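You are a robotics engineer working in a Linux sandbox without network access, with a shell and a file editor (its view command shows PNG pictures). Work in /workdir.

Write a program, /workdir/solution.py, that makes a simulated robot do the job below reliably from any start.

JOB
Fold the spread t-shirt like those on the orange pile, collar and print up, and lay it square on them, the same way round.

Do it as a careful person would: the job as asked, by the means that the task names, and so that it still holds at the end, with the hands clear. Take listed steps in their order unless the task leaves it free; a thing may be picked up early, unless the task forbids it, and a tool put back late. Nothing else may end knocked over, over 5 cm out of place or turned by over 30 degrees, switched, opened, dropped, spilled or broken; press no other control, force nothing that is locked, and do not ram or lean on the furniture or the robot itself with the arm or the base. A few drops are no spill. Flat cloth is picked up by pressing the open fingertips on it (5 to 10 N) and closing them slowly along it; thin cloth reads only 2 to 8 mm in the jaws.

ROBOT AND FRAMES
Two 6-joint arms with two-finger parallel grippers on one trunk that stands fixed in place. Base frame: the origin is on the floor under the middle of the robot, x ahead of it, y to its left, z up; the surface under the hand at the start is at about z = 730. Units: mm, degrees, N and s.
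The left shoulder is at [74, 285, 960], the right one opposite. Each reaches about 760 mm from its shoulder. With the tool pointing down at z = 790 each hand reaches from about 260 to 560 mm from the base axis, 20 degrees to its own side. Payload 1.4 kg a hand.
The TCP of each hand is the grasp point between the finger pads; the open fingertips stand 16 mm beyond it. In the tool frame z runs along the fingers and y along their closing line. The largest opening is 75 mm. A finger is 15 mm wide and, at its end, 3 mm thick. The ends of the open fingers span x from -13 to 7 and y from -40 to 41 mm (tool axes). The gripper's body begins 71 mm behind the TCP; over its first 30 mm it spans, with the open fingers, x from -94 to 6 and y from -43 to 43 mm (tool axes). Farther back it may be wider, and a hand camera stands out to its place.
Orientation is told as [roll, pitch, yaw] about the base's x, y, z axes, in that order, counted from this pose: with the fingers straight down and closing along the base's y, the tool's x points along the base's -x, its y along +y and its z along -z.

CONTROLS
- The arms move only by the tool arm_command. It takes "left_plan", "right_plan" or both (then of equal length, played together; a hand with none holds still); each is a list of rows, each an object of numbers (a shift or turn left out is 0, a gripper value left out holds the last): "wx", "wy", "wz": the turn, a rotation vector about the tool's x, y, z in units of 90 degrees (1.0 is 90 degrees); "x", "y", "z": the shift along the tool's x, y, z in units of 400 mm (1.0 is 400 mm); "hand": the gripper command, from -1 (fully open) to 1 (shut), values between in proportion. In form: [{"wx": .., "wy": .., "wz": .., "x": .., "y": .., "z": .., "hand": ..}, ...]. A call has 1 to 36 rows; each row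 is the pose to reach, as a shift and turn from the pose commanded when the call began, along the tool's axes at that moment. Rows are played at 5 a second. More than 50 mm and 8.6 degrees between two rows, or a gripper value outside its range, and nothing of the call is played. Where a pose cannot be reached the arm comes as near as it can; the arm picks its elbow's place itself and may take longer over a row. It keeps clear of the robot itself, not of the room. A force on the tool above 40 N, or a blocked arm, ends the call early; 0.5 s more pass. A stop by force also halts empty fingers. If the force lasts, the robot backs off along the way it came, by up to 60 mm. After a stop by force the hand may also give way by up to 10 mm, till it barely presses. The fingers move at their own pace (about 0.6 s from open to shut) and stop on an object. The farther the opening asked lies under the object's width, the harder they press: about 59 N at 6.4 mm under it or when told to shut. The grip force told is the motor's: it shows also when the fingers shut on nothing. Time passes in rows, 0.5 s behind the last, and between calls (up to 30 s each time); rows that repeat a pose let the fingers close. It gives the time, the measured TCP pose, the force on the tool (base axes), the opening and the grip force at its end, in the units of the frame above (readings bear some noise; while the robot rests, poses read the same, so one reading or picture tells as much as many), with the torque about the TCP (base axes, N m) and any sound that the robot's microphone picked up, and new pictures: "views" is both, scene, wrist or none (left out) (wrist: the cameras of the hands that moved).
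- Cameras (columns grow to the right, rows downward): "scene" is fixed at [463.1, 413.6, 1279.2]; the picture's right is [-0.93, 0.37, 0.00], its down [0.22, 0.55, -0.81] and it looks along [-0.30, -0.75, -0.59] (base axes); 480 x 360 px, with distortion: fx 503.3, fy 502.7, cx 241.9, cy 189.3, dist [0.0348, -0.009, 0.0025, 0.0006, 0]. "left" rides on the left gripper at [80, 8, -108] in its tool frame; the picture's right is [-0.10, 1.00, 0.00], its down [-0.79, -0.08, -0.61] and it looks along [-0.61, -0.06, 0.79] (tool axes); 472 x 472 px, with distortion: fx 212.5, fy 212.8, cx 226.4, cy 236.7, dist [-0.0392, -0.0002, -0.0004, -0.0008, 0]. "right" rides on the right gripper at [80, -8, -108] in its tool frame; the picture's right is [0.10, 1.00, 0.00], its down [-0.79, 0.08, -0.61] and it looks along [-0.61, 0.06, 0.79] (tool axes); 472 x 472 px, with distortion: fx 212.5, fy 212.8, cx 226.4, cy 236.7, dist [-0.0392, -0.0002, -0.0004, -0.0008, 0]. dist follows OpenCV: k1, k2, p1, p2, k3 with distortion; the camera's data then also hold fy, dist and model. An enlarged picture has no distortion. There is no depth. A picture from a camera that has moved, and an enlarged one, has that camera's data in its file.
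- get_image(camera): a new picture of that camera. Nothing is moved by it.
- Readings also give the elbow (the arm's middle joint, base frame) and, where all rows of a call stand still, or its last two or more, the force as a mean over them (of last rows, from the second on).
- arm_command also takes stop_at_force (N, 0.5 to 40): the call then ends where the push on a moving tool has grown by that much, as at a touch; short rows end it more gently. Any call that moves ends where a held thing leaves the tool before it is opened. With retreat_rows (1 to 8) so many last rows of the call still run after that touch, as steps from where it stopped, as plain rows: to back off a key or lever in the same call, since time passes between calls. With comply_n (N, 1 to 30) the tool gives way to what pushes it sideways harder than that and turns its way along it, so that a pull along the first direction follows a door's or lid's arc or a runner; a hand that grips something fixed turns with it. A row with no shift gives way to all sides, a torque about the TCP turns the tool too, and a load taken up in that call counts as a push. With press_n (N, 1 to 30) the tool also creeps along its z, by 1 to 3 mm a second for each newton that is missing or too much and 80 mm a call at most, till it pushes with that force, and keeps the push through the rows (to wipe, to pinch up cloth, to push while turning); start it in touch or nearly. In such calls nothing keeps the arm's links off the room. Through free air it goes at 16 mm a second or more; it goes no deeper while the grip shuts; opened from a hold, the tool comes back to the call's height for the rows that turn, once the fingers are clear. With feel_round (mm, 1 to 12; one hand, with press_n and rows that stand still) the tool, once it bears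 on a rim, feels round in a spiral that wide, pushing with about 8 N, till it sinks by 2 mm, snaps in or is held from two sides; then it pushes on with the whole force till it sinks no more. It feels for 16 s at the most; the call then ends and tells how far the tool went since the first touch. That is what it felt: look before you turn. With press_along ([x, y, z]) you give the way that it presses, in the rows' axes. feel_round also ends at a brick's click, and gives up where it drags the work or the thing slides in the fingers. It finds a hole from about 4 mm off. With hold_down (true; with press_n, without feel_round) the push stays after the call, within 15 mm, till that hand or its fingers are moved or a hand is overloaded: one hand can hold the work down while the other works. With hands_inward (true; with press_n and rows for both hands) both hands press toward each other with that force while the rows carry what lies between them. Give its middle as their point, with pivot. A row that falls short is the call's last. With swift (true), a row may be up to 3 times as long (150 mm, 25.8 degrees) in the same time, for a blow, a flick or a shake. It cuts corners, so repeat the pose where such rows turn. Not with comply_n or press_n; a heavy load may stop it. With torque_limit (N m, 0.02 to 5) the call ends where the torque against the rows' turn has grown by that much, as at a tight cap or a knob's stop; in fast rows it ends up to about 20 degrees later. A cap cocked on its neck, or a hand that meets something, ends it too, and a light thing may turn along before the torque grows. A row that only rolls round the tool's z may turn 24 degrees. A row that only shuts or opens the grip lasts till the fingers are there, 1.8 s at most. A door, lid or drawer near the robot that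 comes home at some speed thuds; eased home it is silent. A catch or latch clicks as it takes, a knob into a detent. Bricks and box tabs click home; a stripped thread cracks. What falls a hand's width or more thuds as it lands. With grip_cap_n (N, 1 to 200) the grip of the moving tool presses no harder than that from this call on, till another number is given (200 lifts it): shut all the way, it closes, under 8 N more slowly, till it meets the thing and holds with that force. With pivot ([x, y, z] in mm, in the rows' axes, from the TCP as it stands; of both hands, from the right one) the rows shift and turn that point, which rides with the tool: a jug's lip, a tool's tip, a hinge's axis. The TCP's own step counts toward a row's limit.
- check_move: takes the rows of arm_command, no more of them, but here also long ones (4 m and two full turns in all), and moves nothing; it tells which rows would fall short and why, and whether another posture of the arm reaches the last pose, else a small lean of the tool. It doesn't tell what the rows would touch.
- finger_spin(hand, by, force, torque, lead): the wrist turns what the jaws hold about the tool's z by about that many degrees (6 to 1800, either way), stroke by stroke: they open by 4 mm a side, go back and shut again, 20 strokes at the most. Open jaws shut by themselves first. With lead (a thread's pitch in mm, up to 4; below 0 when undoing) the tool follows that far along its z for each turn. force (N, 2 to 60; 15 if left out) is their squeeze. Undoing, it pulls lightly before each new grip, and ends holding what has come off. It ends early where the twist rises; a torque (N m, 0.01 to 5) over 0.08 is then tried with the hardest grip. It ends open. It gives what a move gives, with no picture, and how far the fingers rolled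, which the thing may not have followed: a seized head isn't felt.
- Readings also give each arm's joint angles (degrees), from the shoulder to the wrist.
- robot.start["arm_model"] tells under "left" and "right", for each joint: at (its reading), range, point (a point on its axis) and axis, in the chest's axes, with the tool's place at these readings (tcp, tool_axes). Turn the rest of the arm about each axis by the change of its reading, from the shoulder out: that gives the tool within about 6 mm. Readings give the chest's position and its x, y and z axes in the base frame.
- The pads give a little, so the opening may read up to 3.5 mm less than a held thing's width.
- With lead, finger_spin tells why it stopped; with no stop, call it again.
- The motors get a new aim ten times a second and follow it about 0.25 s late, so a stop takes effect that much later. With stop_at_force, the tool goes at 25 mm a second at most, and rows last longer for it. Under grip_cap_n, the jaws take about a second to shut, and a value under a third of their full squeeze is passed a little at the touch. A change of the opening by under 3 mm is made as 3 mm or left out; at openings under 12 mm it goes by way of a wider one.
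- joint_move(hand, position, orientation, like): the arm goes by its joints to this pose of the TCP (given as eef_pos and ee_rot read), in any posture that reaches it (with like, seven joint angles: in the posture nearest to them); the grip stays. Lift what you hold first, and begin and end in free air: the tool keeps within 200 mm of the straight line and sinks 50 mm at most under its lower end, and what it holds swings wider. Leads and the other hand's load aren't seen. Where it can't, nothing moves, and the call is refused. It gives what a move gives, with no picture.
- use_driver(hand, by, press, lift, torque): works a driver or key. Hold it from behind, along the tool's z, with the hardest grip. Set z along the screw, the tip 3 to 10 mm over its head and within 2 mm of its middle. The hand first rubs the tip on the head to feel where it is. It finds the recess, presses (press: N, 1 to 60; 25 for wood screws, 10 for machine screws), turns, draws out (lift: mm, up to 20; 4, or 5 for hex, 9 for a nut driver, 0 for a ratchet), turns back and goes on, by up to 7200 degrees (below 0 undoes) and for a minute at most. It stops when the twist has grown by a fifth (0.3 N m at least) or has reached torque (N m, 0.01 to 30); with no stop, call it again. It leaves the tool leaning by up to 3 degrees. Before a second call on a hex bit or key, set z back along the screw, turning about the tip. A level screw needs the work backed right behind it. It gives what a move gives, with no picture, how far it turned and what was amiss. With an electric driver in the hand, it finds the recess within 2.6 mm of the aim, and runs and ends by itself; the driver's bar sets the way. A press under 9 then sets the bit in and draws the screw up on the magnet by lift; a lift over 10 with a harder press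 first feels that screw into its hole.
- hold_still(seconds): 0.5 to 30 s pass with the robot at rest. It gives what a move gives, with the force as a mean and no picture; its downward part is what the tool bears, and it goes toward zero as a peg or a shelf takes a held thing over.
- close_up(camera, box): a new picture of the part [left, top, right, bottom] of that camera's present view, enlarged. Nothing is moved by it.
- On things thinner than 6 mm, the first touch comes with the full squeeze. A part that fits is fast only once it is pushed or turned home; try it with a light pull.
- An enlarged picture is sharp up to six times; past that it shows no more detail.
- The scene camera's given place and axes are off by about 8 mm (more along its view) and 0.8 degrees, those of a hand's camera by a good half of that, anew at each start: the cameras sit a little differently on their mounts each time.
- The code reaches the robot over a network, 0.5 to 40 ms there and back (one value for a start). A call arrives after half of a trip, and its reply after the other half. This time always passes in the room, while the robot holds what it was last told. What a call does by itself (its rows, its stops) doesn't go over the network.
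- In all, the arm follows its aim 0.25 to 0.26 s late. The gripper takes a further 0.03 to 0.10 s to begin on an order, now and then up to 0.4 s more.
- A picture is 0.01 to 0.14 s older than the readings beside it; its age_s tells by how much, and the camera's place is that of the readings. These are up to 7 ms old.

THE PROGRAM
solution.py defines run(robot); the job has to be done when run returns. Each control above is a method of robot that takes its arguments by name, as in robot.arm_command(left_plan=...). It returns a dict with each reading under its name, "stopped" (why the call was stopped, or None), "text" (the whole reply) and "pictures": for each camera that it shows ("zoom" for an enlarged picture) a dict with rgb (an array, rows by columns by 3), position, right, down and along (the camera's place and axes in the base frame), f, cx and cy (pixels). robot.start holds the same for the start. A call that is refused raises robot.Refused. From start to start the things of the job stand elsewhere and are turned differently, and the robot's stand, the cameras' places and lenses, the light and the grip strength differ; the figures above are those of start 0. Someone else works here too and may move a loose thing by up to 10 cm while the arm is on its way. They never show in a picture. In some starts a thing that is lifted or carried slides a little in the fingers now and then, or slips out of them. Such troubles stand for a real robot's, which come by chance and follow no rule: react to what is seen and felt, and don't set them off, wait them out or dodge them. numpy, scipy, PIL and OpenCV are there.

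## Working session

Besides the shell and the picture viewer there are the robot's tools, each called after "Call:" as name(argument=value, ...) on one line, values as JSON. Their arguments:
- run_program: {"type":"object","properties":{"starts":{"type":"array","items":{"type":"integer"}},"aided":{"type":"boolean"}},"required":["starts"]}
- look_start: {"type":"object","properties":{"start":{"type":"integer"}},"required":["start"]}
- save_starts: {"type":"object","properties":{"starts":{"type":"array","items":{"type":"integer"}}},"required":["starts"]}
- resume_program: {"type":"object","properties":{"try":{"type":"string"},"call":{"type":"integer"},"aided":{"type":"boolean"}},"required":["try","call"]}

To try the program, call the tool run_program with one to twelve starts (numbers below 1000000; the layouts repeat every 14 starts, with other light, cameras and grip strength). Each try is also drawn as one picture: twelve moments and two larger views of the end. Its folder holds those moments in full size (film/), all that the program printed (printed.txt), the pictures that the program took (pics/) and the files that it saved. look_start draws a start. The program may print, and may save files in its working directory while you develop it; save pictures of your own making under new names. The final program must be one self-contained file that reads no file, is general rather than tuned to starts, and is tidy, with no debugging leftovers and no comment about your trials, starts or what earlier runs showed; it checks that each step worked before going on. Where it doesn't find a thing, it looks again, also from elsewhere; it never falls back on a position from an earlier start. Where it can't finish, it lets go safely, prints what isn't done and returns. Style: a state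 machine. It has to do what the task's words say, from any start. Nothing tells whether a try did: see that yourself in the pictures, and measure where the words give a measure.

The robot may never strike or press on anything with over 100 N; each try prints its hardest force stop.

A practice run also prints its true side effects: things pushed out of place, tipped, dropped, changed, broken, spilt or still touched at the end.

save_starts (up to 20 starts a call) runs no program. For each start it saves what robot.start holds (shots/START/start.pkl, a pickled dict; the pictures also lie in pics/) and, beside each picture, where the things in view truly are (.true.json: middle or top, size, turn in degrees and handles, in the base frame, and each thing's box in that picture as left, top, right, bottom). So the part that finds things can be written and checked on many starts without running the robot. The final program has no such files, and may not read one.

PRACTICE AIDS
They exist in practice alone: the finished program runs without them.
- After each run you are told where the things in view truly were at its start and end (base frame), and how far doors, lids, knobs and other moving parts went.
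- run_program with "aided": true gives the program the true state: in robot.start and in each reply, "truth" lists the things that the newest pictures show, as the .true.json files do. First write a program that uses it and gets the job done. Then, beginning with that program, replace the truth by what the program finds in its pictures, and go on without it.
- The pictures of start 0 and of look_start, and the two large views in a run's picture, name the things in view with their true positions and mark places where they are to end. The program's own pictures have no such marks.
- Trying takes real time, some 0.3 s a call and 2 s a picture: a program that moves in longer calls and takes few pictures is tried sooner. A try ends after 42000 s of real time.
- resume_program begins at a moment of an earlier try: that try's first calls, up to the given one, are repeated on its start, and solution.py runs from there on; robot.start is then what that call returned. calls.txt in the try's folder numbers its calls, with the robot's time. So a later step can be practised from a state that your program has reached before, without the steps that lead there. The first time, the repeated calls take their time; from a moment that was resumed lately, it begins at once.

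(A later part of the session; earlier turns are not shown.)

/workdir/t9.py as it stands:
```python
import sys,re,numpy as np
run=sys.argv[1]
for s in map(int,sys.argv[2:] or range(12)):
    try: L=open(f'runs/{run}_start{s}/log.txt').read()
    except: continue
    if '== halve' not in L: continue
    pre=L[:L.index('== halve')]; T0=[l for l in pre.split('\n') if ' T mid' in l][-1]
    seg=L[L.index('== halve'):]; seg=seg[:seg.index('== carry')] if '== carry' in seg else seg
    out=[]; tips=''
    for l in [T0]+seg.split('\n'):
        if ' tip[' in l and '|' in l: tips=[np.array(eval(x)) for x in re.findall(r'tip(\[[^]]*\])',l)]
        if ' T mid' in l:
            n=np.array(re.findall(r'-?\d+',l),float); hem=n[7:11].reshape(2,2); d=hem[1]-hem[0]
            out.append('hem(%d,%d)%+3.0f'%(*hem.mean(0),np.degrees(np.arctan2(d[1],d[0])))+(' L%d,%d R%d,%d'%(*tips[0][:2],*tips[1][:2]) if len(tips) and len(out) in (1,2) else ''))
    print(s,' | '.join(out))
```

Call:
run_program(starts=[0,1,2,3,4,5,6,7,8,9,10,11], aided=true)

```text
start 0: the program ran to its end; ended at 160 s after 137 calls; force stops 0; side effects: none; picture: runs/015_start0/film.png
truly, at the start (base frame, mm): orange t-shirt middle [420.0, -46.0, 732.0], its own corners (two of the hem, then the upper outer ends) [[610.0, -215.0, 732.0], [639.0, 84.0, 733.0], [342.0, 193.0, 733.0], [297.0, -265.0, 733.0]], the middle of its top edge [241.0, -28.0, 732.0], 100% lying open; folded orange t-shirt middle [312.0, -521.0, 781.0], turned -90.0 degrees; folded orange t-shirt middle [318.0, -523.0, 760.0], turned -89.0 degrees; folded orange t-shirt middle [312.0, -518.0, 740.0], turned -91.0 degrees
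truly, at the end (base frame, mm): orange t-shirt middle [311.0, -526.0, 804.0], its own corners (two of the hem, then the upper outer ends) [[408.0, -490.0, 794.0], [411.0, -558.0, 790.0], [345.0, -492.0, 810.0], [285.0, -456.0, 801.0]], the middle of its top edge [387.0, -539.0, 798.0], 27% lying open; folded orange t-shirt middle [295.0, -521.0, 781.0], turned -89.0 degrees; folded orange t-shirt middle [318.0, -523.0, 760.0], turned -89.0 degrees; folded orange t-shirt middle [312.0, -518.0, 740.0], turned -91.0 degrees
end None t=160 real=2583

start 1: the program ran to its end; ended at 155 s after 134 calls; force stops 0; side effects: none; picture: runs/015_start1/film.png
truly, at the start (base frame, mm): orange t-shirt middle [494.0, 42.0, 732.0], its own corners (two of the hem, then the upper outer ends) [[702.0, -105.0, 732.0], [697.0, 196.0, 732.0], [389.0, 270.0, 733.0], [397.0, -190.0, 733.0]], the middle of its top edge [314.0, 39.0, 732.0], 100% lying open; folded orange t-shirt middle [412.0, -371.0, 781.0], turned -90.0 degrees; folded orange t-shirt middle [418.0, -373.0, 760.0], turned -89.0 degrees; folded orange t-shirt middle [412.0, -368.0, 740.0], turned -91.0 degrees
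truly, at the end (base frame, mm): orange t-shirt middle [404.0, -375.0, 804.0], its own corners (two of the hem, then the upper outer ends) [[494.0, -334.0, 803.0], [499.0, -395.0, 797.0], [429.0, -338.0, 805.0], [407.0, -404.0, 804.0]], the middle of its top edge [494.0, -373.0, 797.0], 27% lying open; folded orange t-shirt middle [412.0, -371.0, 781.0], turned -90.0 degrees; folded orange t-shirt middle [418.0, -373.0, 760.0], turned -89.0 degrees; folded orange t-shirt middle [412.0, -368.0, 740.0], turned -91.0 degrees
end None t=155 real=2565

start 2: the program ran to its end; ended at 154 s after 139 calls; force stops 0; side effects: none; picture: runs/015_start2/film.png
truly, at the start (base frame, mm): orange t-shirt middle [397.0, 90.0, 732.0], its own corners (two of the hem, then the upper outer ends) [[622.0, -29.0, 732.0], [578.0, 269.0, 732.0], [264.0, 303.0, 733.0], [331.0, -152.0, 733.0]], the middle of its top edge [219.0, 64.0, 732.0], 100% lying open; folded orange t-shirt middle [312.0, -321.0, 781.0], turned -90.0 degrees; folded orange t-shirt middle [318.0, -323.0, 760.0], turned -89.0 degrees; folded orange t-shirt middle [312.0, -318.0, 740.0], turned -91.0 degrees
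truly, at the end (base frame, mm): orange t-shirt middle [299.0, -330.0, 803.0], its own corners (two of the hem, then the upper outer ends) [[395.0, -295.0, 802.0], [398.0, -358.0, 802.0], [315.0, -279.0, 805.0], [300.0, -327.0, 796.0]], the middle of its top edge [384.0, -312.0, 797.0], 26% lying open; folded orange t-shirt middle [312.0, -321.0, 781.0], turned -90.0 degrees; folded orange t-shirt middle [318.0, -323.0, 760.0], turned -89.0 degrees; folded orange t-shirt middle [312.0, -318.0, 740.0], turned -91.0 degrees
end None t=154 real=2568

start 3: the program ran to its end; ended at 152 s after 137 calls; force stops 0; side effects: none; picture: runs/015_start3/film.png
truly, at the start (base frame, mm): orange t-shirt middle [526.0, 87.0, 732.0], its own corners (two of the hem, then the upper outer ends) [[709.0, -90.0, 732.0], [750.0, 209.0, 732.0], [458.0, 329.0, 733.0], [395.0, -127.0, 733.0]], the middle of its top edge [348.0, 112.0, 732.0], 100% lying open; folded orange t-shirt middle [412.0, -321.0, 781.0], turned -90.0 degrees; folded orange t-shirt middle [418.0, -323.0, 760.0], turned -89.0 degrees; folded orange t-shirt middle [412.0, -318.0, 740.0], turned -91.0 degrees
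truly, at the end (base frame, mm): orange t-shirt middle [406.0, -322.0, 805.0], its own corners (two of the hem, then the upper outer ends) [[479.0, -267.0, 800.0], [496.0, -340.0, 799.0], [389.0, -279.0, 811.0], [448.0, -307.0, 796.0]], the middle of its top edge [497.0, -352.0, 819.0], 26% lying open; folded orange t-shirt middle [412.0, -321.0, 781.0], turned -90.0 degrees; folded orange t-shirt middle [418.0, -323.0, 760.0], turned -89.0 degrees; folded orange t-shirt middle [412.0, -318.0, 740.0], turned -91.0 degrees
end None t=152 real=2464

start 4: the program ran to its end; ended at 160 s after 135 calls; force stops 0; side effects: none; picture: runs/015_start4/film.png
truly, at the start (base frame, mm): orange t-shirt middle [416.0, -57.0, 732.0], its own corners (two of the hem, then the upper outer ends) [[636.0, -185.0, 732.0], [604.0, 115.0, 733.0], [291.0, 162.0, 733.0], [340.0, -296.0, 733.0]], the middle of its top edge [237.0, -76.0, 732.0], 100% lying open; folded orange t-shirt middle [312.0, -471.0, 781.0], turned -90.0 degrees; folded orange t-shirt middle [318.0, -473.0, 760.0], turned -89.0 degrees; folded orange t-shirt middle [312.0, -468.0, 740.0], turned -91.0 degrees
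truly, at the end (base frame, mm): orange t-shirt middle [316.0, -475.0, 803.0], its own corners (two of the hem, then the upper outer ends) [[400.0, -445.0, 800.0], [399.0, -511.0, 798.0], [353.0, -431.0, 807.0], [348.0, -505.0, 799.0]], the middle of its top edge [404.0, -470.0, 808.0], 27% lying open; folded orange t-shirt middle [312.0, -471.0, 781.0], turned -90.0 degrees; folded orange t-shirt middle [318.0, -473.0, 760.0], turned -89.0 degrees; folded orange t-shirt middle [312.0, -468.0, 740.0], turned -91.0 degrees
end None t=160 real=2612

start 5: the program ran to its end; ended at 149 s after 138 calls; force stops 0; side effects: none; picture: runs/015_start5/film.png
truly, at the start (base frame, mm): orange t-shirt middle [509.0, 101.0, 732.0], its own corners (two of the hem, then the upper outer ends) [[728.0, -29.0, 732.0], [699.0, 271.0, 732.0], [386.0, 321.0, 733.0], [431.0, -138.0, 733.0]], the middle of its top edge [330.0, 84.0, 732.0], 100% lying open; folded orange t-shirt middle [412.0, -371.0, 781.0], turned -90.0 degrees; folded orange t-shirt middle [418.0, -373.0, 760.0], turned -89.0 degrees; folded orange t-shirt middle [412.0, -368.0, 740.0], turned -91.0 degrees
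truly, at the end (base frame, mm): orange t-shirt middle [404.0, -373.0, 804.0], its own corners (two of the hem, then the upper outer ends) [[496.0, -349.0, 800.0], [485.0, -401.0, 797.0], [446.0, -344.0, 801.0], [389.0, -347.0, 807.0]], the middle of its top edge [491.0, -373.0, 818.0], 29% lying open; folded orange t-shirt middle [412.0, -371.0, 781.0], turned -90.0 degrees; folded orange t-shirt middle [418.0, -373.0, 760.0], turned -89.0 degrees; folded orange t-shirt middle [412.0, -368.0, 740.0], turned -91.0 degrees
end None t=149 real=2463

start 6: the program ran to its end; ended at 167 s after 150 calls; force stops 0; side effects: none; picture: runs/015_start6/film.png
truly, at the start (base frame, mm): orange t-shirt middle [501.0, 123.0, 732.0], its own corners (two of the hem, then the upper outer ends) [[678.0, -60.0, 732.0], [729.0, 237.0, 732.0], [440.0, 366.0, 733.0], [363.0, -87.0, 733.0]], the middle of its top edge [324.0, 153.0, 732.0], 100% lying open; folded orange t-shirt middle [412.0, -321.0, 781.0], turned -90.0 degrees; folded orange t-shirt middle [418.0, -323.0, 760.0], turned -89.0 degrees; folded orange t-shirt middle [412.0, -318.0, 740.0], turned -91.0 degrees
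truly, at the end (base frame, mm): orange t-shirt middle [414.0, -320.0, 805.0], its own corners (two of the hem, then the upper outer ends) [[515.0, -292.0, 798.0], [508.0, -356.0, 800.0], [472.0, -297.0, 803.0], [388.0, -313.0, 812.0]], the middle of its top edge [491.0, -305.0, 800.0], 28% lying open; folded orange t-shirt middle [412.0, -321.0, 781.0], turned -90.0 degrees; folded orange t-shirt middle [418.0, -323.0, 760.0], turned -89.0 degrees; folded orange t-shirt middle [412.0, -318.0, 740.0], turned -91.0 degrees
end None t=167 real=2630

start 7: the program ran to its end; ended at 162 s after 135 calls; force stops 0; side effects: none; picture: runs/015_start7/film.png
truly, at the start (base frame, mm): orange t-shirt middle [429.0, 78.0, 732.0], its own corners (two of the hem, then the upper outer ends) [[627.0, -81.0, 732.0], [641.0, 219.0, 732.0], [338.0, 312.0, 733.0], [318.0, -148.0, 733.0]], the middle of its top edge [249.0, 86.0, 732.0], 100% lying open; folded orange t-shirt middle [312.0, -371.0, 781.0], turned -90.0 degrees; folded orange t-shirt middle [318.0, -373.0, 760.0], turned -89.0 degrees; folded orange t-shirt middle [312.0, -368.0, 740.0], turned -91.0 degrees
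truly, at the end (base frame, mm): orange t-shirt middle [299.0, -383.0, 803.0], its own corners (two of the hem, then the upper outer ends) [[383.0, -376.0, 800.0], [383.0, -430.0, 799.0], [334.0, -352.0, 806.0], [293.0, -354.0, 802.0]], the middle of its top edge [395.0, -372.0, 801.0], 28% lying open; folded orange t-shirt middle [312.0, -371.0, 781.0], turned -90.0 degrees; folded orange t-shirt middle [318.0, -373.0, 760.0], turned -89.0 degrees; folded orange t-shirt middle [312.0, -368.0, 740.0], turned -91.0 degrees
end None t=162 real=2705

start 8: the program ran to its end; ended at 35 s after 35 calls; force stops 0; side effects: none; picture: runs/015_start8/film.png
truly, at the start (base frame, mm): orange t-shirt middle [467.0, -4.0, 732.0], its own corners (two of the hem, then the upper outer ends) [[635.0, -195.0, 732.0], [700.0, 99.0, 732.0], [418.0, 242.0, 733.0], [319.0, -207.0, 733.0]], the middle of its top edge [291.0, 35.0, 732.0], 100% lying open; folded orange t-shirt middle [362.0, -421.0, 781.0], turned -90.0 degrees; folded orange t-shirt middle [368.0, -423.0, 760.0], turned -89.0 degrees; folded orange t-shirt middle [362.0, -418.0, 740.0], turned -91.0 degrees
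truly, at the end (base frame, mm): orange t-shirt middle [462.0, 113.0, 732.0], its own corners (two of the hem, then the upper outer ends) [[704.0, 43.0, 732.0], [594.0, 323.0, 732.0], [298.0, 299.0, 732.0], [441.0, -138.0, 733.0]], the middle of its top edge [294.0, 55.0, 732.0], 100% lying open
flip: left hand out of reach, approached as far as the arm can
recover: right hand out of reach, approached as far as the arm can
recover: right hand out of reach, approached as far as the arm can
recover: right hand out of reach, approached as far as the arm can
recover: right hand out of reach, approached as far as the arm can
Not done: the shirt is not folded
give_up: right hand out of reach, approached as far as the arm can
end None t=35 real=157

start 9: the program ran to its end; ended at 157 s after 137 calls; force stops 0; side effects: none; picture: runs/015_start9/film.png
truly, at the start (base frame, mm): orange t-shirt middle [432.0, -45.0, 732.0], its own corners (two of the hem, then the upper outer ends) [[616.0, -221.0, 732.0], [655.0, 78.0, 733.0], [362.0, 197.0, 733.0], [302.0, -260.0, 733.0]], the middle of its top edge [254.0, -21.0, 732.0], 100% lying open; folded orange t-shirt middle [312.0, -471.0, 781.0], turned -90.0 degrees; folded orange t-shirt middle [318.0, -473.0, 760.0], turned -89.0 degrees; folded orange t-shirt middle [312.0, -468.0, 740.0], turned -91.0 degrees
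truly, at the end (base frame, mm): orange t-shirt middle [321.0, -479.0, 807.0], its own corners (two of the hem, then the upper outer ends) [[404.0, -413.0, 784.0], [416.0, -485.0, 791.0], [369.0, -490.0, 807.0], [339.0, -452.0, 804.0]], the middle of its top edge [389.0, -486.0, 811.0], 26% lying open; folded orange t-shirt middle [291.0, -471.0, 781.0], turned -90.0 degrees
end None t=157 real=2506

start 10: the program ran to its end; ended at 148 s after 136 calls; force stops 0; side effects: none; picture: runs/015_start10/film.png
truly, at the start (base frame, mm): orange t-shirt middle [481.0, -89.0, 732.0], its own corners (two of the hem, then the upper outer ends) [[695.0, -227.0, 732.0], [677.0, 73.0, 732.0], [366.0, 134.0, 733.0], [394.0, -325.0, 733.0]], the middle of its top edge [301.0, -100.0, 732.0], 100% lying open; folded orange t-shirt middle [362.0, -521.0, 781.0], turned -90.0 degrees; folded orange t-shirt middle [368.0, -523.0, 760.0], turned -89.0 degrees; folded orange t-shirt middle [362.0, -518.0, 740.0], turned -91.0 degrees
truly, at the end (base frame, mm): orange t-shirt middle [354.0, -520.0, 804.0], its own corners (two of the hem, then the upper outer ends) [[456.0, -477.0, 801.0], [468.0, -520.0, 798.0], [393.0, -480.0, 801.0], [298.0, -506.0, 797.0]], the middle of its top edge [425.0, -517.0, 797.0], 29% lying open; folded orange t-shirt middle [362.0, -521.0, 781.0], turned -90.0 degrees; folded orange t-shirt middle [368.0, -523.0, 760.0], turned -89.0 degrees; folded orange t-shirt middle [362.0, -518.0, 740.0], turned -91.0 degrees
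end None t=148 real=2371

start 11: the program ran to its end; ended at 165 s after 146 calls; force stops 0; side effects: none; picture: runs/015_start11/film.png
truly, at the start (base frame, mm): orange t-shirt middle [479.0, 93.0, 732.0], its own corners (two of the hem, then the upper outer ends) [[618.0, -120.0, 732.0], [723.0, 162.0, 732.0], [464.0, 344.0, 733.0], [303.0, -88.0, 733.0]], the middle of its top edge [310.0, 156.0, 732.0], 100% lying open; folded orange t-shirt middle [362.0, -371.0, 781.0], turned -90.0 degrees; folded orange t-shirt middle [369.0, -373.0, 760.0], turned -89.0 degrees; folded orange t-shirt middle [363.0, -368.0, 740.0], turned -91.0 degrees
truly, at the end (base frame, mm): orange t-shirt middle [338.0, -380.0, 803.0], its own corners (two of the hem, then the upper outer ends) [[443.0, -350.0, 803.0], [448.0, -405.0, 800.0], [349.0, -332.0, 805.0], [326.0, -381.0, 799.0]], the middle of its top edge [417.0, -373.0, 797.0], 30% lying open; folded orange t-shirt middle [362.0, -371.0, 781.0], turned -90.0 degrees; folded orange t-shirt middle [369.0, -373.0, 760.0], turned -89.0 degrees; folded orange t-shirt middle [363.0, -368.0, 740.0], turned -91.0 degrees
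end None t=165 real=2590
```

```bash
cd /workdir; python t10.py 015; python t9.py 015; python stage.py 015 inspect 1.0
```

```text
 0 B ang +6 w 170/167 len 173/172 neck 113,-23 hem 169, +5 bite  26, +9 | E ang +0 w 160/169 len 180/182 neck 158,-11 hem 181, +4 fold +16, -8 top 836 pile-17
 1 B ang +7 w 172/169 len 160/166 neck  95, -6 hem 164, +0 bite  26,+10 | E ang +7 w 171/169 len 168/181 neck 169,-10 hem 172, -2 fold +12,-12 top 834 pile+0
 2 B ang+11 w 170/169 len 157/175 neck 113,-24 hem 164, -8 bite  25,+10 | E ang +6 w 163/168 len 176/183 neck 167,+10 hem 178, -6 fold  +6,-17 top 828 pile+0
 3 B ang+14 w 170/169 len 158/153 neck  86,-34 hem 156, +9 bite  26, +8 | E ang +4 w 161/177 len 170/162 neck 171,-27 hem 165,+22 fold +12,-16 top 832 pile+0
 4 B ang+10 w 171/170 len 156/166 neck  88,-10 hem 156, -7 bite  26,+10 | E ang +4 w 164/171 len 162/179 neck 172, -8 hem 167,-15 fold +20, -4 top 839 pile+0
 5 B ang +5 w 170/170 len 157/170 neck  99, +0 hem 154, -6 bite  25, +8 | E ang +1 w 161/166 len 171/180 neck 167, -2 hem 166, -4 fold +12, -4 top 829 pile+0
 6 B ang +6 w 175/169 len 152/172 neck 128, +5 hem 158, -9 bite  27, +7 | E ang +3 w 158/168 len 169/188 neck 158,+12 hem 177, -8 fold +22, -4 top 833 pile+0
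 7 B ang +2 w 166/167 len 152/168 neck 119, +7 hem 156,-17 bite  25, +8 | E ang -4 w 169/188 len 163/141 neck 170,+23 hem 161, -9 fold +11,-10 top 828 pile+0
 9 B ang -6 w 175/172 len 161/172 neck 148,-21 hem 165, -0 bite  26, +9 | E ang -1 w 142/151 len 177/132 neck 143,+10 hem 163,+47 fold +34,-23 top 843 pile-21
10 B ang -4 w 168/157 len 175/183 neck 159,-10 hem 172, -4 bite  26, +7 | E ang+16 w 163/157 len 186/198 neck 146,-21 hem 187,-14 fold +16,-17 top 835 pile+0
11 B ang +5 w 173/163 len 177/182 neck 104, -8 hem 175, +2 bite  34, +7 | E ang +6 w 162/168 len 187/195 neck 160, +4 hem 188, -4 fold  -4,-22 top 830 pile+0
0 hem(474,260) +3 | hem(470,245) +4 L429,-103 R538,-96 | hem(478,112) +3 L427,-38 R533,-40 | hem(471,116) +9 | hem(472,118)+11 | hem(471,118)+11
1 hem(469,247) +1 | hem(462,231) +4 L424,-106 R543,-96 | hem(477,80) +0 L426,-38 R539,-38 | hem(473,80)+12 | hem(478,80) +9 | hem(478,80) +9
2 hem(471,244) +0 | hem(464,231) +1 L443,-106 R542,-96 | hem(470,98) +2 L443,-38 R536,-38 | hem(470,100) +5 | hem(474,100) +5 | hem(474,100) +5
3 hem(461,245)+15 | hem(461,245)+15 L423,-107 R561,-114 | hem(460,245)+16 L425,-110 R557,-116 | hem(455,228)+17 | hem(473,106)+20 | hem(470,108)+22 | hem(475,107)+22 | hem(475,108)+23
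4 hem(477,264) +0 | hem(472,245) +4 L439,-91 R545,-98 | hem(471,94) +5 L440,-37 R539,-39 | hem(471,94) +5 | hem(472,93) +6 | hem(474,95) +7 | hem(477,94) +6 | hem(477,94) +6
5 hem(464,250)-21 | hem(462,237)-21 L414,-97 R544,-92 | hem(471,89)-17 L414,-40 R538,-37 | hem(475,95) -7 | hem(480,97) -9 | hem(480,97) -9
6 hem(486,249) +0 | hem(485,239) +0 L425,-111 R542,-97 | hem(513,106) -4 L425,-38 R537,-39 | hem(513,106) -4 | hem(512,103) -3 | hem(511,104) -2
7 hem(473,240) +8 | hem(469,224) +9 L419,-121 R544,-97 | hem(521,65) +1 L422,-39 R542,-40 | hem(520,67) +4 | hem(522,70) +5 | hem(522,70) +5
9 hem(489,246) -2 | hem(488,232) +0 L416,-103 R540,-96 | hem(508,93) -5 L423,-36 R537,-41 | hem(511,93) -4 | hem(518,87) -8 | hem(517,88) -8
10 hem(493,251)-10 | hem(487,240)-10 L401,-98 R539,-96 | hem(503,95)-11 L408,-33 R539,-45 | hem(505,104) +0 | hem(519,98) -4 | hem(519,99) -3
11 hem(481,248) -6 | hem(475,233) -4 L422,-106 R547,-97 | hem(484,102) -5 L426,-36 R543,-39 | hem(481,105) -1 | hem(482,107) +0 | hem(481,108) +2 | hem(479,108) +3
```

View /workdir/tmp/a.png

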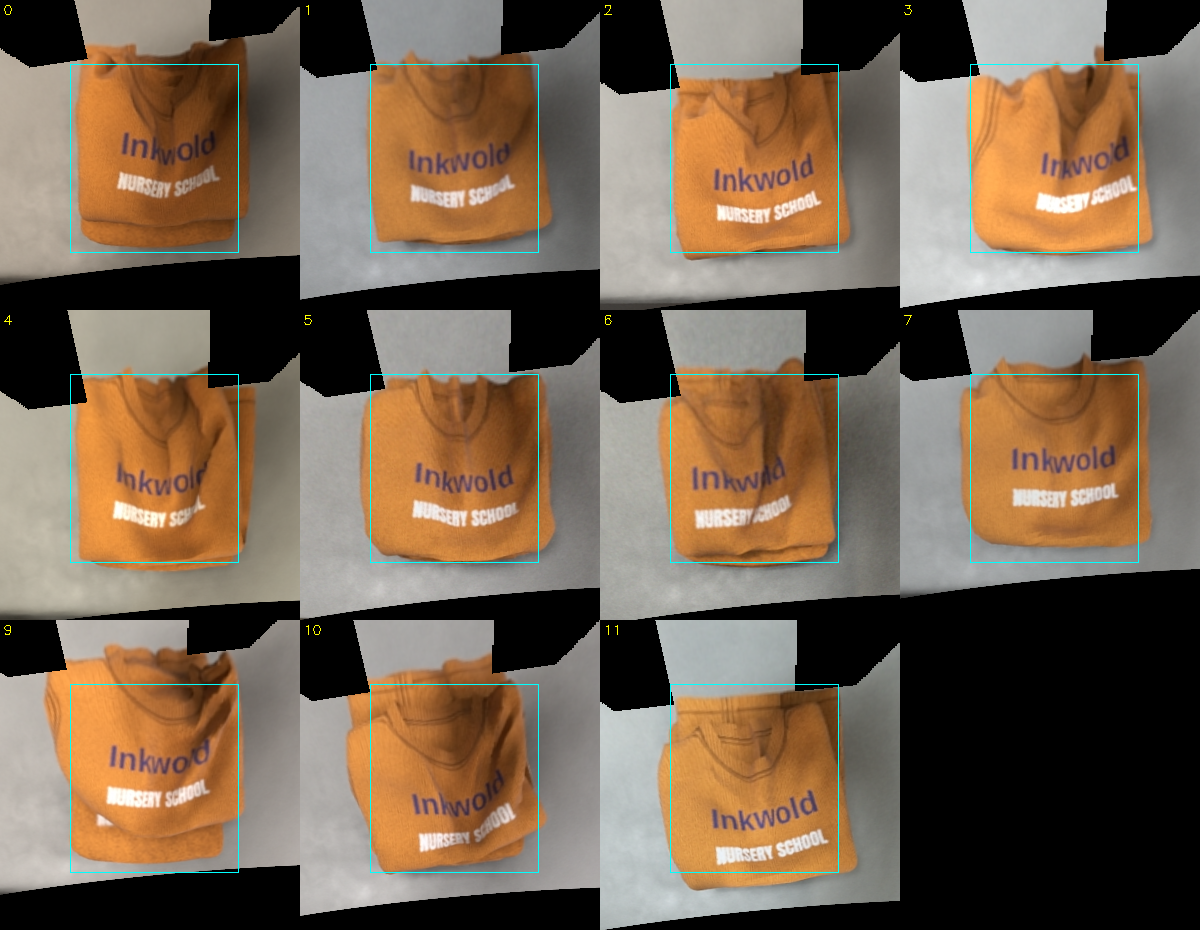

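```bash
cd /workdir; python stage.py 015 carry 0.95; cp tmp/a.png tmp/b.png; python stage.py 015 halve 1.6; cat runs/015_start8/log.txt | cut -c1-260 | tail -32
```

```text
  > located [278.6  32.2 -12.6] 0.95 0.95
  > drag left [300. 115.] [-100.   173.2] [440.5  99.7] 24.89 20.9
  #19 t18.4 r44 l tip[591,79,821] err[-5,0,-2] told[9,-2,-4] F[-6,3,-1] op 0.0/40 | r tip[317,-433,974] err[2,-3,0] told[-5,4,1] F[3,-1,1] op 75.0/0 
  #20 t19.5 r46 l tip[591,81,760] err[-5,1,-2] told[2,2,-12] F[2,-1,1] op 0.0/40 
  #21 t20.2 r48 l tip[594,80,752] err[-3,1,3] told[0,3,-17] F[-1,0,2] op 0.0/40 
  #22 t21.3 r58 l tip[593,81,735] err[-3,2,-2] told[-5,4,-21] F[-6,2,4] op 0.0/41 
  #23 t22.1 r73 l tip[593,81,735] err[-4,2,-3] told[-9,6,-28] F[-4,2,4] op 0.0/41 
  #24 t24.4 r121 l tip[532,235,731] err[-60,154,-4] told[-34,17,-27] F[4,-2,10] op 0.0/40 
      T mid [468 104 732] top 738 neck [296  57 732] hem [705  16 619 302] slv [ 312  299  433 -145]
  #25 t25.7 r137 l tip[505,252,816] err[9,0,-2] told[-5,5,14] F[-1,0,-1] op 0.0/40 
      T mid [462 113 732] top 738 neck [294  55 732] hem [704  43 594 323] slv [ 298  299  441 -138]
== shift after call 25
  #26 t28.2 r141 l tip[438,244,997] err[0,1,2] told[-2,-1,8] F[0,1,-2] op 75.0/0 | r tip[428,-95,988] err[-1,-2,-4] told[0,2,-1] F[-4,-1,-3] op 75.0/0 
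  > located [283.6  46.5  18.4] 0.93 0.78
== flip after call 29
  #30 t31.0 r149 l tip[595,246,868] err[-10,-1,46] told[8,6,-60] F[-8,0,-2] op 75.0/0 | r tip[310,148,862] err[-3,-2,42] told[1,1,-55] F[-4,-7,-1] op 75.0/0 
  > TROUBLE left hand out of reach, approached as far as the arm can
== recover after call 30
  #31 t31.7 r150 l tip[600,249,874] err[5,3,-26] told[-5,1,39] F[-3,0,-1] op 75.0/0 | r tip[311,149,865] err[1,1,-35] told[-2,0,47] F[-3,-5,0] op 75.0/0 
  > TROUBLE right hand out of reach, approached as far as the arm can
== recover after call 31
  #32 t32.4 r152 l tip[601,255,885] err[1,6,-15] told[0,-2,28] F[1,0,-2] op 75.0/0 | r tip[310,149,871] err[0,1,-29] told[-1,0,42] F[-2,-5,-1] op 75.0/0 
  > TROUBLE right hand out of reach, approached as far as the arm can
== recover after call 32
  #33 t33.2 r153 l tip[603,258,914] err[2,3,14] told[-1,1,-7] F[6,-1,1] op 75.0/0 | r tip[310,148,873] err[0,0,-27] told[-1,1,39] F[-1,-3,-2] op 75.0/0 
  > TROUBLE right hand out of reach, approached as far as the arm can
== recover after call 33
  #34 t34.0 r154 l tip[603,264,915] err[0,5,1] told[2,-1,5] F[6,0,1] op 75.0/0 | r tip[311,148,875] err[0,0,-24] told[-1,0,37] F[1,2,-1] op 75.0/0 
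  > TROUBLE right hand out of reach, approached as far as the arm can
== give_up after call 34
  #35 t34.7 r156 l tip[602,267,923] err[-1,3,8] told[2,1,-2] F[8,-1,2] op 75.0/0 | r tip[311,148,881] err[1,0,-19] told[-2,0,32] F[0,0,-2] op 75.0/0 
  > TROUBLE right hand out of reach, approached as far as the arm can
```

View /workdir/tmp/b.png

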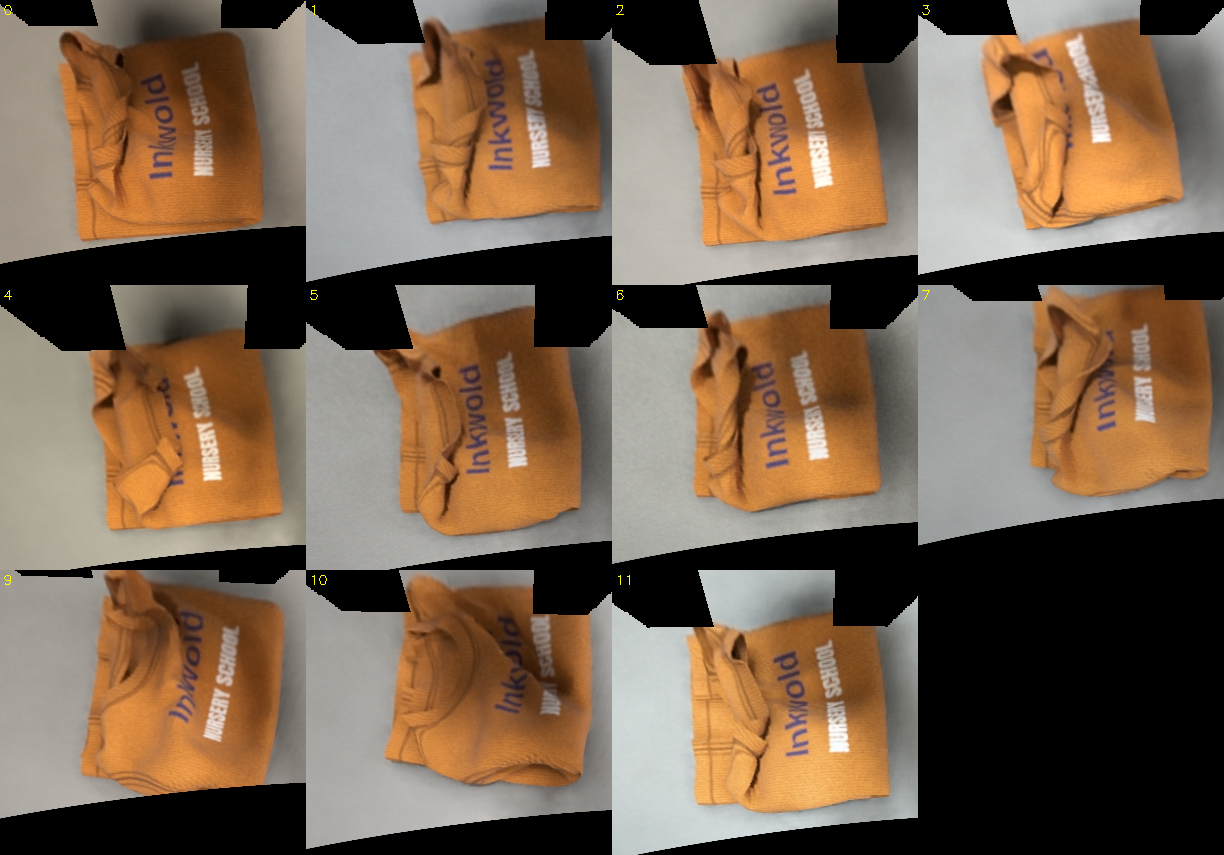

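View /workdir/tmp/a.png

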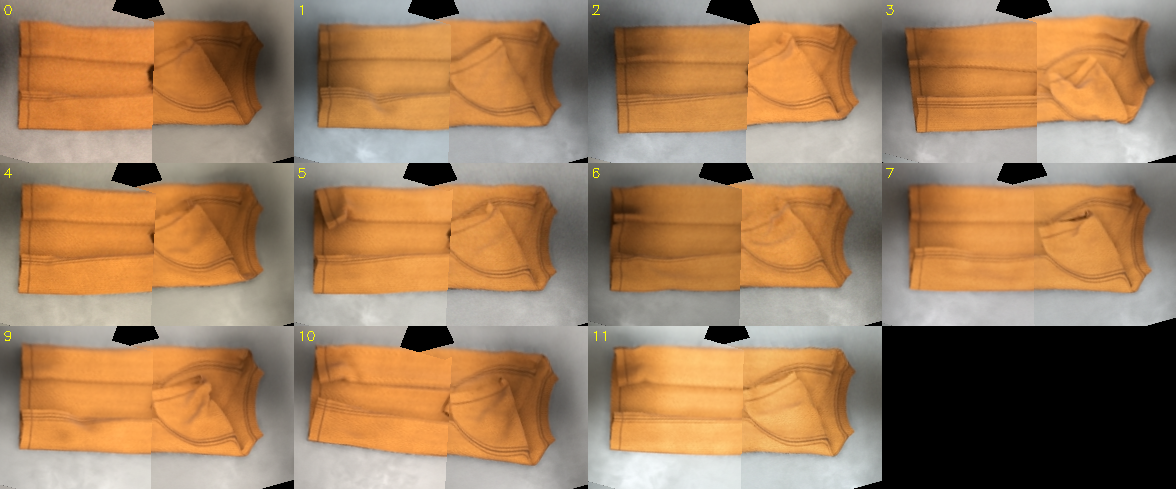

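View /workdir/runs/015_start5/film.png

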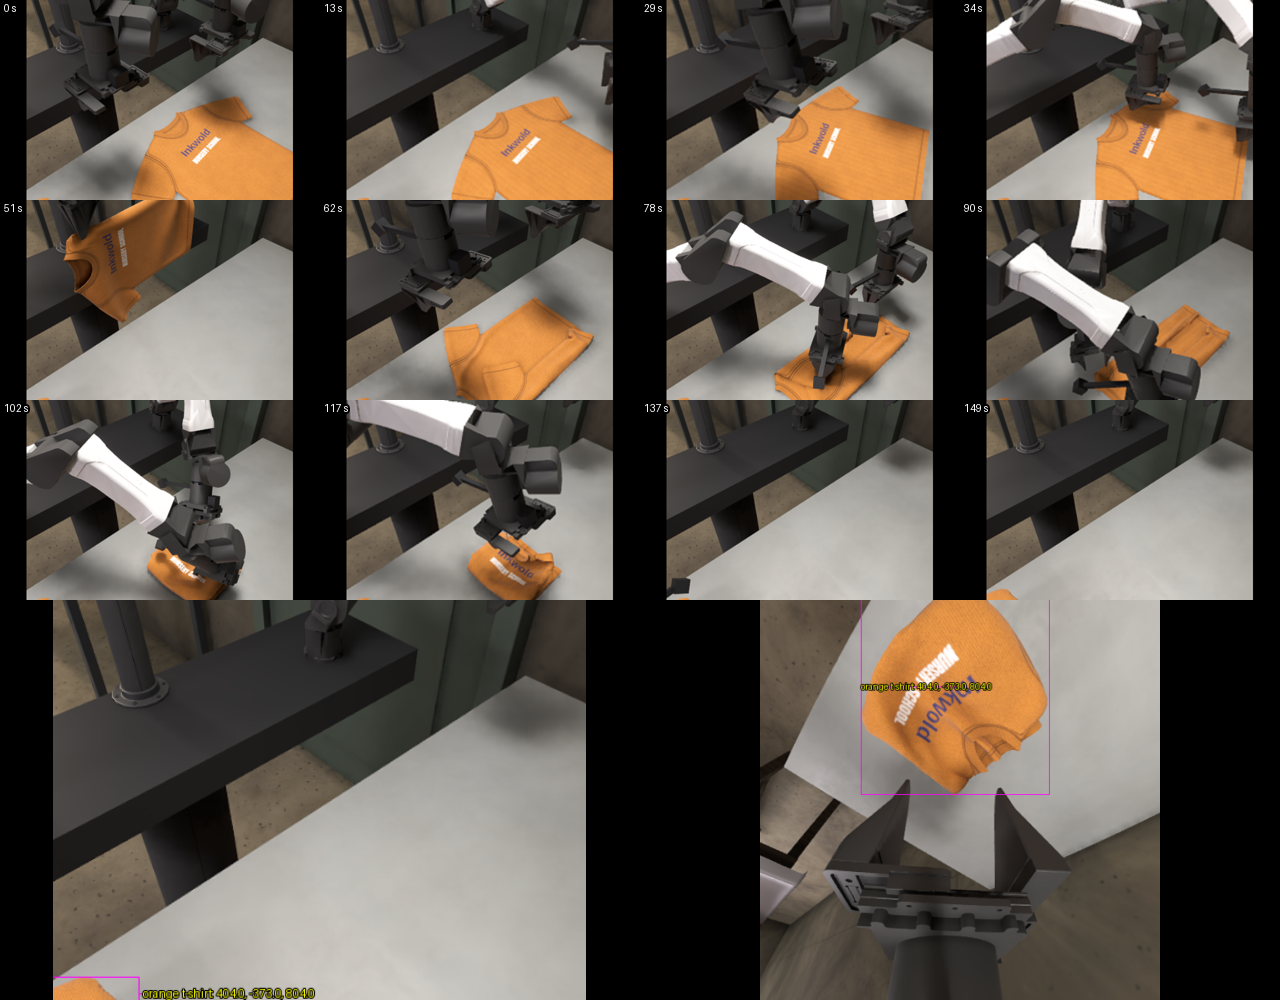

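```bash
cd /workdir; for s in 5 9; do echo "--- $s"; sed -n '/== halve/,$p' runs/015_start$s/log.txt | cut -c1-200; done; grep -h "TROUBLE" runs/015_start*/log.txt | sort | uniq -c
```

```text
--- 5
== halve after call 77
  #78 t84.6 r1292 l tip[447,221,994] err[-2,2,0] told[-1,-5,7] F[-2,1,-3] op 75.0/0 | r tip[435,-115,990] err[-1,1,-2] told[-5,-4,5] F[5,2,1] op 74.8/0 
  > located [ 480.4 -136.    89.    89.    79.4   81.    92.2] 1.0 0.99
  #82 t87.9 r1302 l tip[408,-113,822] err[-2,-3,-1] told[-1,5,-12] F[1,-1,2] op 75.0/0 | r tip[560,-112,821] err[1,0,0] told[-3,-2,-7] F[-8,-2,-1] op 74.8/0 
  > tracked left [-11.1   5.6  -0.9] 0.97
  > tracked right [-3.7  7.  -0.6] 1.0
  #85 t89.4 r1308 l tip[397,-104,786] err[-1,0,0] told[-3,2,-12] F[0,-1,1] op 48.0/0 | r tip[552,-99,781] err[-1,4,-2] told[-3,-2,-11] F[1,0,2] op 48.0/0 
  #86 t90.2 r1309 l tip[396,-103,762] err[-2,2,-1] told[-1,1,-11] F[0,-1,1] op 48.0/0 | r tip[551,-101,762] err[-1,2,1] told[-2,-4,-15] F[0,0,1] op 48.0/0 
  #87 t91.0 r1313 l tip[398,-105,752] err[-1,-1,2] told[-3,5,-14] F[1,0,1] op 48.0/0 | r tip[555,-101,751] err[2,2,4] told[-5,-6,-17] F[0,0,2] op 48.0/0 
  #88 t92.3 r1353 l tip[397,-102,735] err[-1,3,-4] told[-16,19,-33] F[-1,0,7] op 48.0/0 | r tip[552,-103,736] err[0,0,0] told[-18,-12,-37] F[-1,0,7] op 48.0/0 
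  > pressed 1.0
  #91 t94.6 r1452 l tip[414,-97,735] err[3,-12,-4] told[-21,34,-33] F[1,-3,9] op 2.4/51 | r tip[544,-92,735] err[7,-7,0] told[-25,-5,-37] F[-2,-2,10] op 3.5/50 
      T mid [479  52 736] top 754 neck [ 483 -119  735] hem [438 247 487 228] slv [435 -57 519 -41]
  #92 t95.4 r1478 l tip[414,-97,735] err[3,-12,-4] told[-21,34,-33] F[0,-4,9] op 2.4/50 | r tip[544,-92,735] err[7,-7,0] told[-25,-5,-37] F[-2,-2,10] op 3.5/50 
  #95 t100.0 r1643 l tip[414,-40,863] err[2,1,-5] told[-2,0,11] F[4,-2,-1] op 2.4/50 | r tip[538,-37,866] err[-4,3,-2] told[9,1,-4] F[-7,-2,-1] op 3.5/50 
      T mid [482 -17 773] top 887 neck [486 -60 863] hem [444  97 498  81] slv [448  -7 449 -18]
  > hem [481.2 104.2  91.4] [-7.1  4.2  0.8] [1.  0.4] [96, 51]
  #98 t102.4 r1743 l tip[403,65,752] err[-1,1,-1] told[-2,6,-10] F[0,0,2] op 2.4/50 | r tip[530,66,755] err[-5,-1,2] told[0,0,-17] F[0,0,2] op 3.5/50 
      T mid [479  20 743] top 782 neck [473  44 765] hem [449  98 501  92] slv [443  50 453  -6]
  #102 t103.4 r1794 l tip[407,65,753] err[2,1,0] told[-5,6,-10] F[0,0,2] op 36.3/0 | r tip[535,69,757] err[0,2,4] told[-4,-2,-19] F[0,0,2] op 35.4/0 
      T mid [482  19 744] top 781 neck [480  38 751] hem [454 101 507  93] slv [446  53 456  -6]
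  #103 t105.1 r1845 l tip[411,70,866] err[6,-2,3] told[-4,-2,8] F[-1,1,-2] op 36.3/0 | r tip[540,80,863] err[5,5,0] told[-1,-6,14] F[-1,0,-2] op 35.4/0 
      T mid [482  20 744] top 791 neck [480  43 756] hem [454 101 507  93] slv [446  53 456  -6]
  #104 t106.9 r1878 l tip[418,215,921] err[7,-4,-5] told[-7,9,2] F[-3,0,-1] op 36.3/0 
  #105 t108.6 r1883 l tip[310,431,971] err[-4,1,-3] told[-1,-3,8] F[0,1,-1] op 36.3/0 
== carry after call 105
  #106 t111.7 r1891 r tip[400,-376,993] err[0,-2,-3] told[-3,-2,13] F[-1,0,-3] op 74.6/0 
  #108 t114.2 r1899 r tip[426,-404,926] err[-2,-2,-1] told[7,-2,-4] F[-4,2,-2] op 74.6/0 
  > pile [ 503.3 -381.3 -180.2  189.7  162.   786. ] 1.0
  #110 t117.0 r1906 r tip[476,-11,890] err[-3,3,0] told[0,-2,-6] F[-6,-4,-1] op 74.6/0 
  #112 t119.2 r1913 r tip[474,-26,889] err[0,1,-3] told[-4,-4,-2] F[2,1,0] op 74.6/0 
  > located [468.5 110.8 -82.  176.  193.7 745.5] 0.98 0.88
  #114 t122.1 r1922 r tip[491,-51,838] err[0,-1,-2] told[-1,1,-9] F[2,-1,2] op 74.6/0 
  > tracked right [ 3.1 -0.4 -1.2] 0.99
  #116 t122.9 r1925 r tip[488,-52,802] err[-3,-2,2] told[0,1,-13] F[0,0,0] op 74.6/0 
  #117 t123.6 r1926 r tip[490,-50,784] err[-1,0,4] told[-2,0,-15] F[1,0,2] op 74.6/0 
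  #118 t124.4 r1929 r tip[493,-49,772] err[2,1,5] told[-3,-1,-14] F[0,1,1] op 74.6/0 
  #119 t125.5 r1932 r tip[489,-51,757] err[-2,-1,2] told[-1,-2,-17] F[-4,-1,4] op 74.4/0 
  #120 t126.2 r1934 r tip[487,-52,761] err[-4,-2,-12] told[6,3,20] F[0,0,-1] op 74.6/0 
  #121 t127.0 r1936 r tip[488,-51,761] err[-3,-1,0] told[8,4,8] F[-2,0,-1] op 74.6/0 
  #123 t128.2 r1958 r tip[486,-16,764] err[-1,2,3] told[6,4,0] F[-3,-2,1] op 74.6/0 
  #124 t130.2 r2025 r tip[499,-37,758] err[12,-19,-3] told[-3,-4,-12] F[-2,-1,1] op 4.8/6 
      T mid [486  20 744] top 778 neck [469 121 732] hem [456  98 509  92] slv [448  50 463  -6]
  #125 t130.9 r2048 r tip[498,-37,755] err[11,-19,-6] told[-2,-3,-9] F[-5,-1,2] op 4.8/6 
      T mid [485  20 744] top 775 neck [469 121 732] hem [455  98 509  92] slv [448  50 463  -6]
  > bite 25.24 8.44
  #127 t136.9 r2276 r tip[522,-388,866] err[-1,2,-4] told[1,-6,9] F[3,-2,-1] op 3.5/50 
      T mid [ 534 -372  797] top 888 neck [ 604 -364  732] hem [ 587 -347  580 -399] slv [ 553 -339  534 -346]
  #130 t140.2 r2391 r tip[333,-389,808] err[1,0,0] told[-2,0,3] F[3,0,-1] op 3.5/50 
      T mid [ 404 -373  804] top 831 neck [ 491 -373  819] hem [ 495 -349  484 -401] slv [ 446 -344  387 -348]
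  #132 t141.1 r2420 r tip[332,-388,808] err[0,1,0] told[0,0,3] F[2,-1,-1] op 39.6/0 
  #133 t143.2 r2446 r tip[302,-392,931] err[4,-3,2] told[-3,2,6] F[2,1,-1] op 39.6/0 
== inspect after call 133
  #134 t146.8 r2453 r tip[401,-373,995] err[0,1,-1] told[0,-2,-2] F[-5,0,-3] op 74.6/0 
  #136 t149.1 r2460 r tip[429,-409,925] err[-2,-1,-1] told[6,-2,-3] F[-4,1,-2] op 74.6/0 
  > laid [ 3.2  5.6  1.4  4.7 27.3 16.4] 1.0
--- 9
== halve after call 76
  #77 t91.0 r1458 l tip[444,220,989] err[0,0,-4] told[-2,-3,13] F[0,1,-3] op 74.9/0 | r tip[440,-114,990] err[-1,1,-2] told[-4,-5,6] F[5,2,2] op 74.9/0 
  > located [ 480.5 -139.3   88.7   87.3   86.3   85.8   80.9] 0.94 0.94
  #81 t94.2 r1469 l tip[405,-114,822] err[-4,-1,-2] told[1,3,-12] F[1,-1,2] op 74.9/0 | r tip[555,-118,822] err[1,-1,2] told[-2,-1,-15] F[0,0,1] op 74.9/0 
  > tracked left [-7.2  4.5 -0. ] 0.98
  > tracked right [-1.5  6.8 -0.1] 1.0
  #84 t95.9 r1475 l tip[398,-108,781] err[-2,0,-5] told[-1,2,-8] F[0,1,0] op 48.1/0 | r tip[549,-105,782] err[0,-1,-2] told[-4,4,-11] F[-1,0,1] op 47.8/0 
  #85 t96.8 r1478 l tip[398,-107,761] err[-2,1,-2] told[0,2,-11] F[0,0,2] op 48.1/0 | r tip[547,-106,760] err[-1,-2,-1] told[-3,3,-13] F[0,0,1] op 47.8/0 
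  #86 t97.7 r1494 l tip[400,-108,749] err[-1,0,-1] told[-1,5,-12] F[0,0,2] op 48.1/0 | r tip[550,-105,750] err[2,0,2] told[-6,1,-15] F[2,0,2] op 47.8/0 
  #87 t99.2 r1529 l tip[399,-108,738] err[-1,1,0] told[-15,23,-41] F[-2,0,10] op 48.1/0 | r tip[547,-106,734] err[-2,-2,-2] told[-18,-4,-33] F[-1,-2,7] op 47.8/0 
  > pressed 1.0
  #90 t101.4 r1610 l tip[416,-103,738] err[3,-14,0] told[-20,37,-42] F[0,-3,9] op 3.4/18 | r tip[540,-96,733] err[6,-10,-2] told[-26,4,-33] F[3,-2,9] op 3.4/23 
      T mid [491  36 737] top 758 neck [ 487 -136  732] hem [456 232 520 232] slv [441 -67 522 -58]
  #91 t102.1 r1641 l tip[416,-103,738] err[3,-14,0] told[-20,37,-42] F[-1,-3,10] op 3.4/18 | r tip[540,-96,733] err[6,-10,-2] told[-26,4,-33] F[3,-1,10] op 3.4/22 
  #94 t106.8 r1815 l tip[423,-36,879] err[4,2,-4] told[-3,-2,9] F[4,-3,0] op 2.9/14 | r tip[537,-41,881] err[-4,1,-2] told[10,3,-3] F[-6,-2,0] op 3.1/21 
      T mid [493 -25 779] top 893 neck [493 -70 874] hem [477  96 540  91] slv [470 -12 465 -21]
  > hem [526.8 114.5  85.6] [32.2 14.5 -2.8] [0.9 0.4] [92, 73]
  #97 t109.4 r1899 l tip[449,74,752] err[-2,1,0] told[-1,4,-12] F[1,0,1] op 2.9/14 | r tip[571,62,757] err[-3,-1,4] told[-1,0,-19] F[2,1,2] op 3.1/21 
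      T mid [506   6 745] top 782 neck [528  61 754] hem [482  95 541  91] slv [533  56 467  -2]
  #101 t110.6 r1952 l tip[453,73,752] err[1,1,-1] told[-4,4,-11] F[1,0,2] op 35.9/0 | r tip[576,65,757] err[2,2,4] told[-6,-2,-19] F[2,1,2] op 36.1/0 
      T mid [509  -1 745] top 786 neck [537  55 754] hem [487  92 549  83] slv [537  48 468  -5]
  #102 t112.6 r2018 l tip[453,79,861] err[2,0,-2] told[1,-3,12] F[-1,1,-2] op 35.9/0 | r tip[575,68,849] err[0,-2,-14] told[1,-1,22] F[-1,1,-1] op 36.1/0 
      T mid [509   1 746] top 785 neck [536  69 748] hem [487  92 547  84] slv [535  48 468  -5]
  #103 t114.3 r2024 l tip[461,225,919] err[7,-5,-2] told[-7,10,-3] F[-6,2,-1] op 35.9/0 
  #104 t116.0 r2028 l tip[316,430,975] err[2,0,0] told[-8,-3,0] F[2,2,2] op 35.9/0 
== carry after call 104
  #105 t119.8 r2038 r tip[323,-458,995] err[-2,0,-1] told[-1,-4,7] F[-1,1,-4] op 74.9/0 
  #107 t122.2 r2045 r tip[338,-501,926] err[0,-2,-1] told[5,-4,-3] F[-3,3,0] op 74.9/0 
  > pile [ 409.8 -465.9 -179.   191.2  163.3  786.2] 1.0
  #109 t125.6 r2054 r tip[504,-8,889] err[-2,1,1] told[0,-2,-7] F[-7,-3,-1] op 74.9/0 
  #111 t127.8 r2060 r tip[497,-24,884] err[1,-2,-7] told[-4,-1,6] F[4,2,0] op 74.9/0 
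  > located [518.3 107.1 -98.1 183.7 184.5 745.5] 0.98 0.91
  #113 t131.1 r2069 r tip[495,-62,841] err[1,-1,1] told[-3,0,-11] F[1,0,0] op 74.9/0 
  > tracked right [ 1.  -2.7 -0.5] 0.97
  #115 t131.9 r2073 r tip[491,-63,800] err[-3,-1,0] told[0,0,-10] F[1,0,0] op 74.9/0 
  #116 t132.7 r2074 r tip[495,-61,784] err[1,0,4] told[-5,-1,-14] F[0,0,1] op 74.9/0 
  #117 t133.4 r2076 r tip[495,-61,770] err[0,0,3] told[-5,-1,-13] F[0,0,1] op 74.9/0 
  #118 t134.5 r2078 r tip[492,-62,756] err[-2,-1,1] told[-8,-4,-19] F[0,0,4] op 74.9/0 
  #119 t135.4 r2081 r tip[486,-63,758] err[-8,-2,-14] told[6,1,19] F[2,0,-3] op 74.9/0 
  #120 t136.2 r2082 r tip[492,-61,760] err[-2,0,0] told[6,1,7] F[1,0,0] op 74.9/0 
  #122 t137.3 r2096 r tip[497,-28,761] err[-1,1,1] told[5,2,-6] F[-5,-1,2] op 74.9/0 
  #123 t139.0 r2148 r tip[505,-50,750] err[6,-20,-9] told[-6,-5,-14] F[0,-1,2] op 3.9/6 
      T mid [510   2 746] top 784 neck [536  71 745] hem [487  93 547  85] slv [535  49 469  -4]
  #124 t139.8 r2180 r tip[505,-50,750] err[6,-20,-10] told[-6,-4,-13] F[2,1,2] op 3.9/7 
  > bite 26.35 9.03
  #126 t145.1 r2349 r tip[432,-479,869] err[2,-5,-1] told[-7,7,3] F[2,-2,0] op 3.9/6 
      T mid [ 448 -475  789] top 881 neck [ 504 -484  744] hem [ 514 -421  514 -486] slv [ 481 -483  445 -455]
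  #129 t148.3 r2445 r tip[238,-478,807] err[2,0,-1] told[-4,9,-4] F[2,-1,2] op 3.9/6 
      T mid [ 320 -479  807] top 848 neck [ 387 -486  811] hem [ 404 -413  416 -485] slv [ 368 -491  339 -452]
  #131 t149.3 r2474 r tip[236,-474,806] err[0,4,-2] told[-2,6,-3] F[0,1,1] op 40.0/0 
      T mid [ 321 -479  807] top 843 neck [ 389 -486  811] hem [ 404 -413  416 -485] slv [ 369 -490  339 -452]
  #132 t151.4 r2491 r tip[204,-481,925] err[0,-2,-4] told[0,1,11] F[1,0,-1] op 40.0/0 
== inspect after call 132
  #133 t154.7 r2498 r tip[323,-459,995] err[0,0,-1] told[0,-2,-1] F[-3,2,-2] op 74.9/0 
  #135 t157.1 r2504 r tip[339,-497,927] err[2,-2,0] told[-2,0,-9] F[1,0,1] op 74.9/0 
  > laid [ 9.1  6.2  4.  27.4 20.3 16.3] 0.97
      1   > TROUBLE left hand out of reach, approached as far as the arm can
      5   > TROUBLE right hand out of reach, approached as far as the arm can
```

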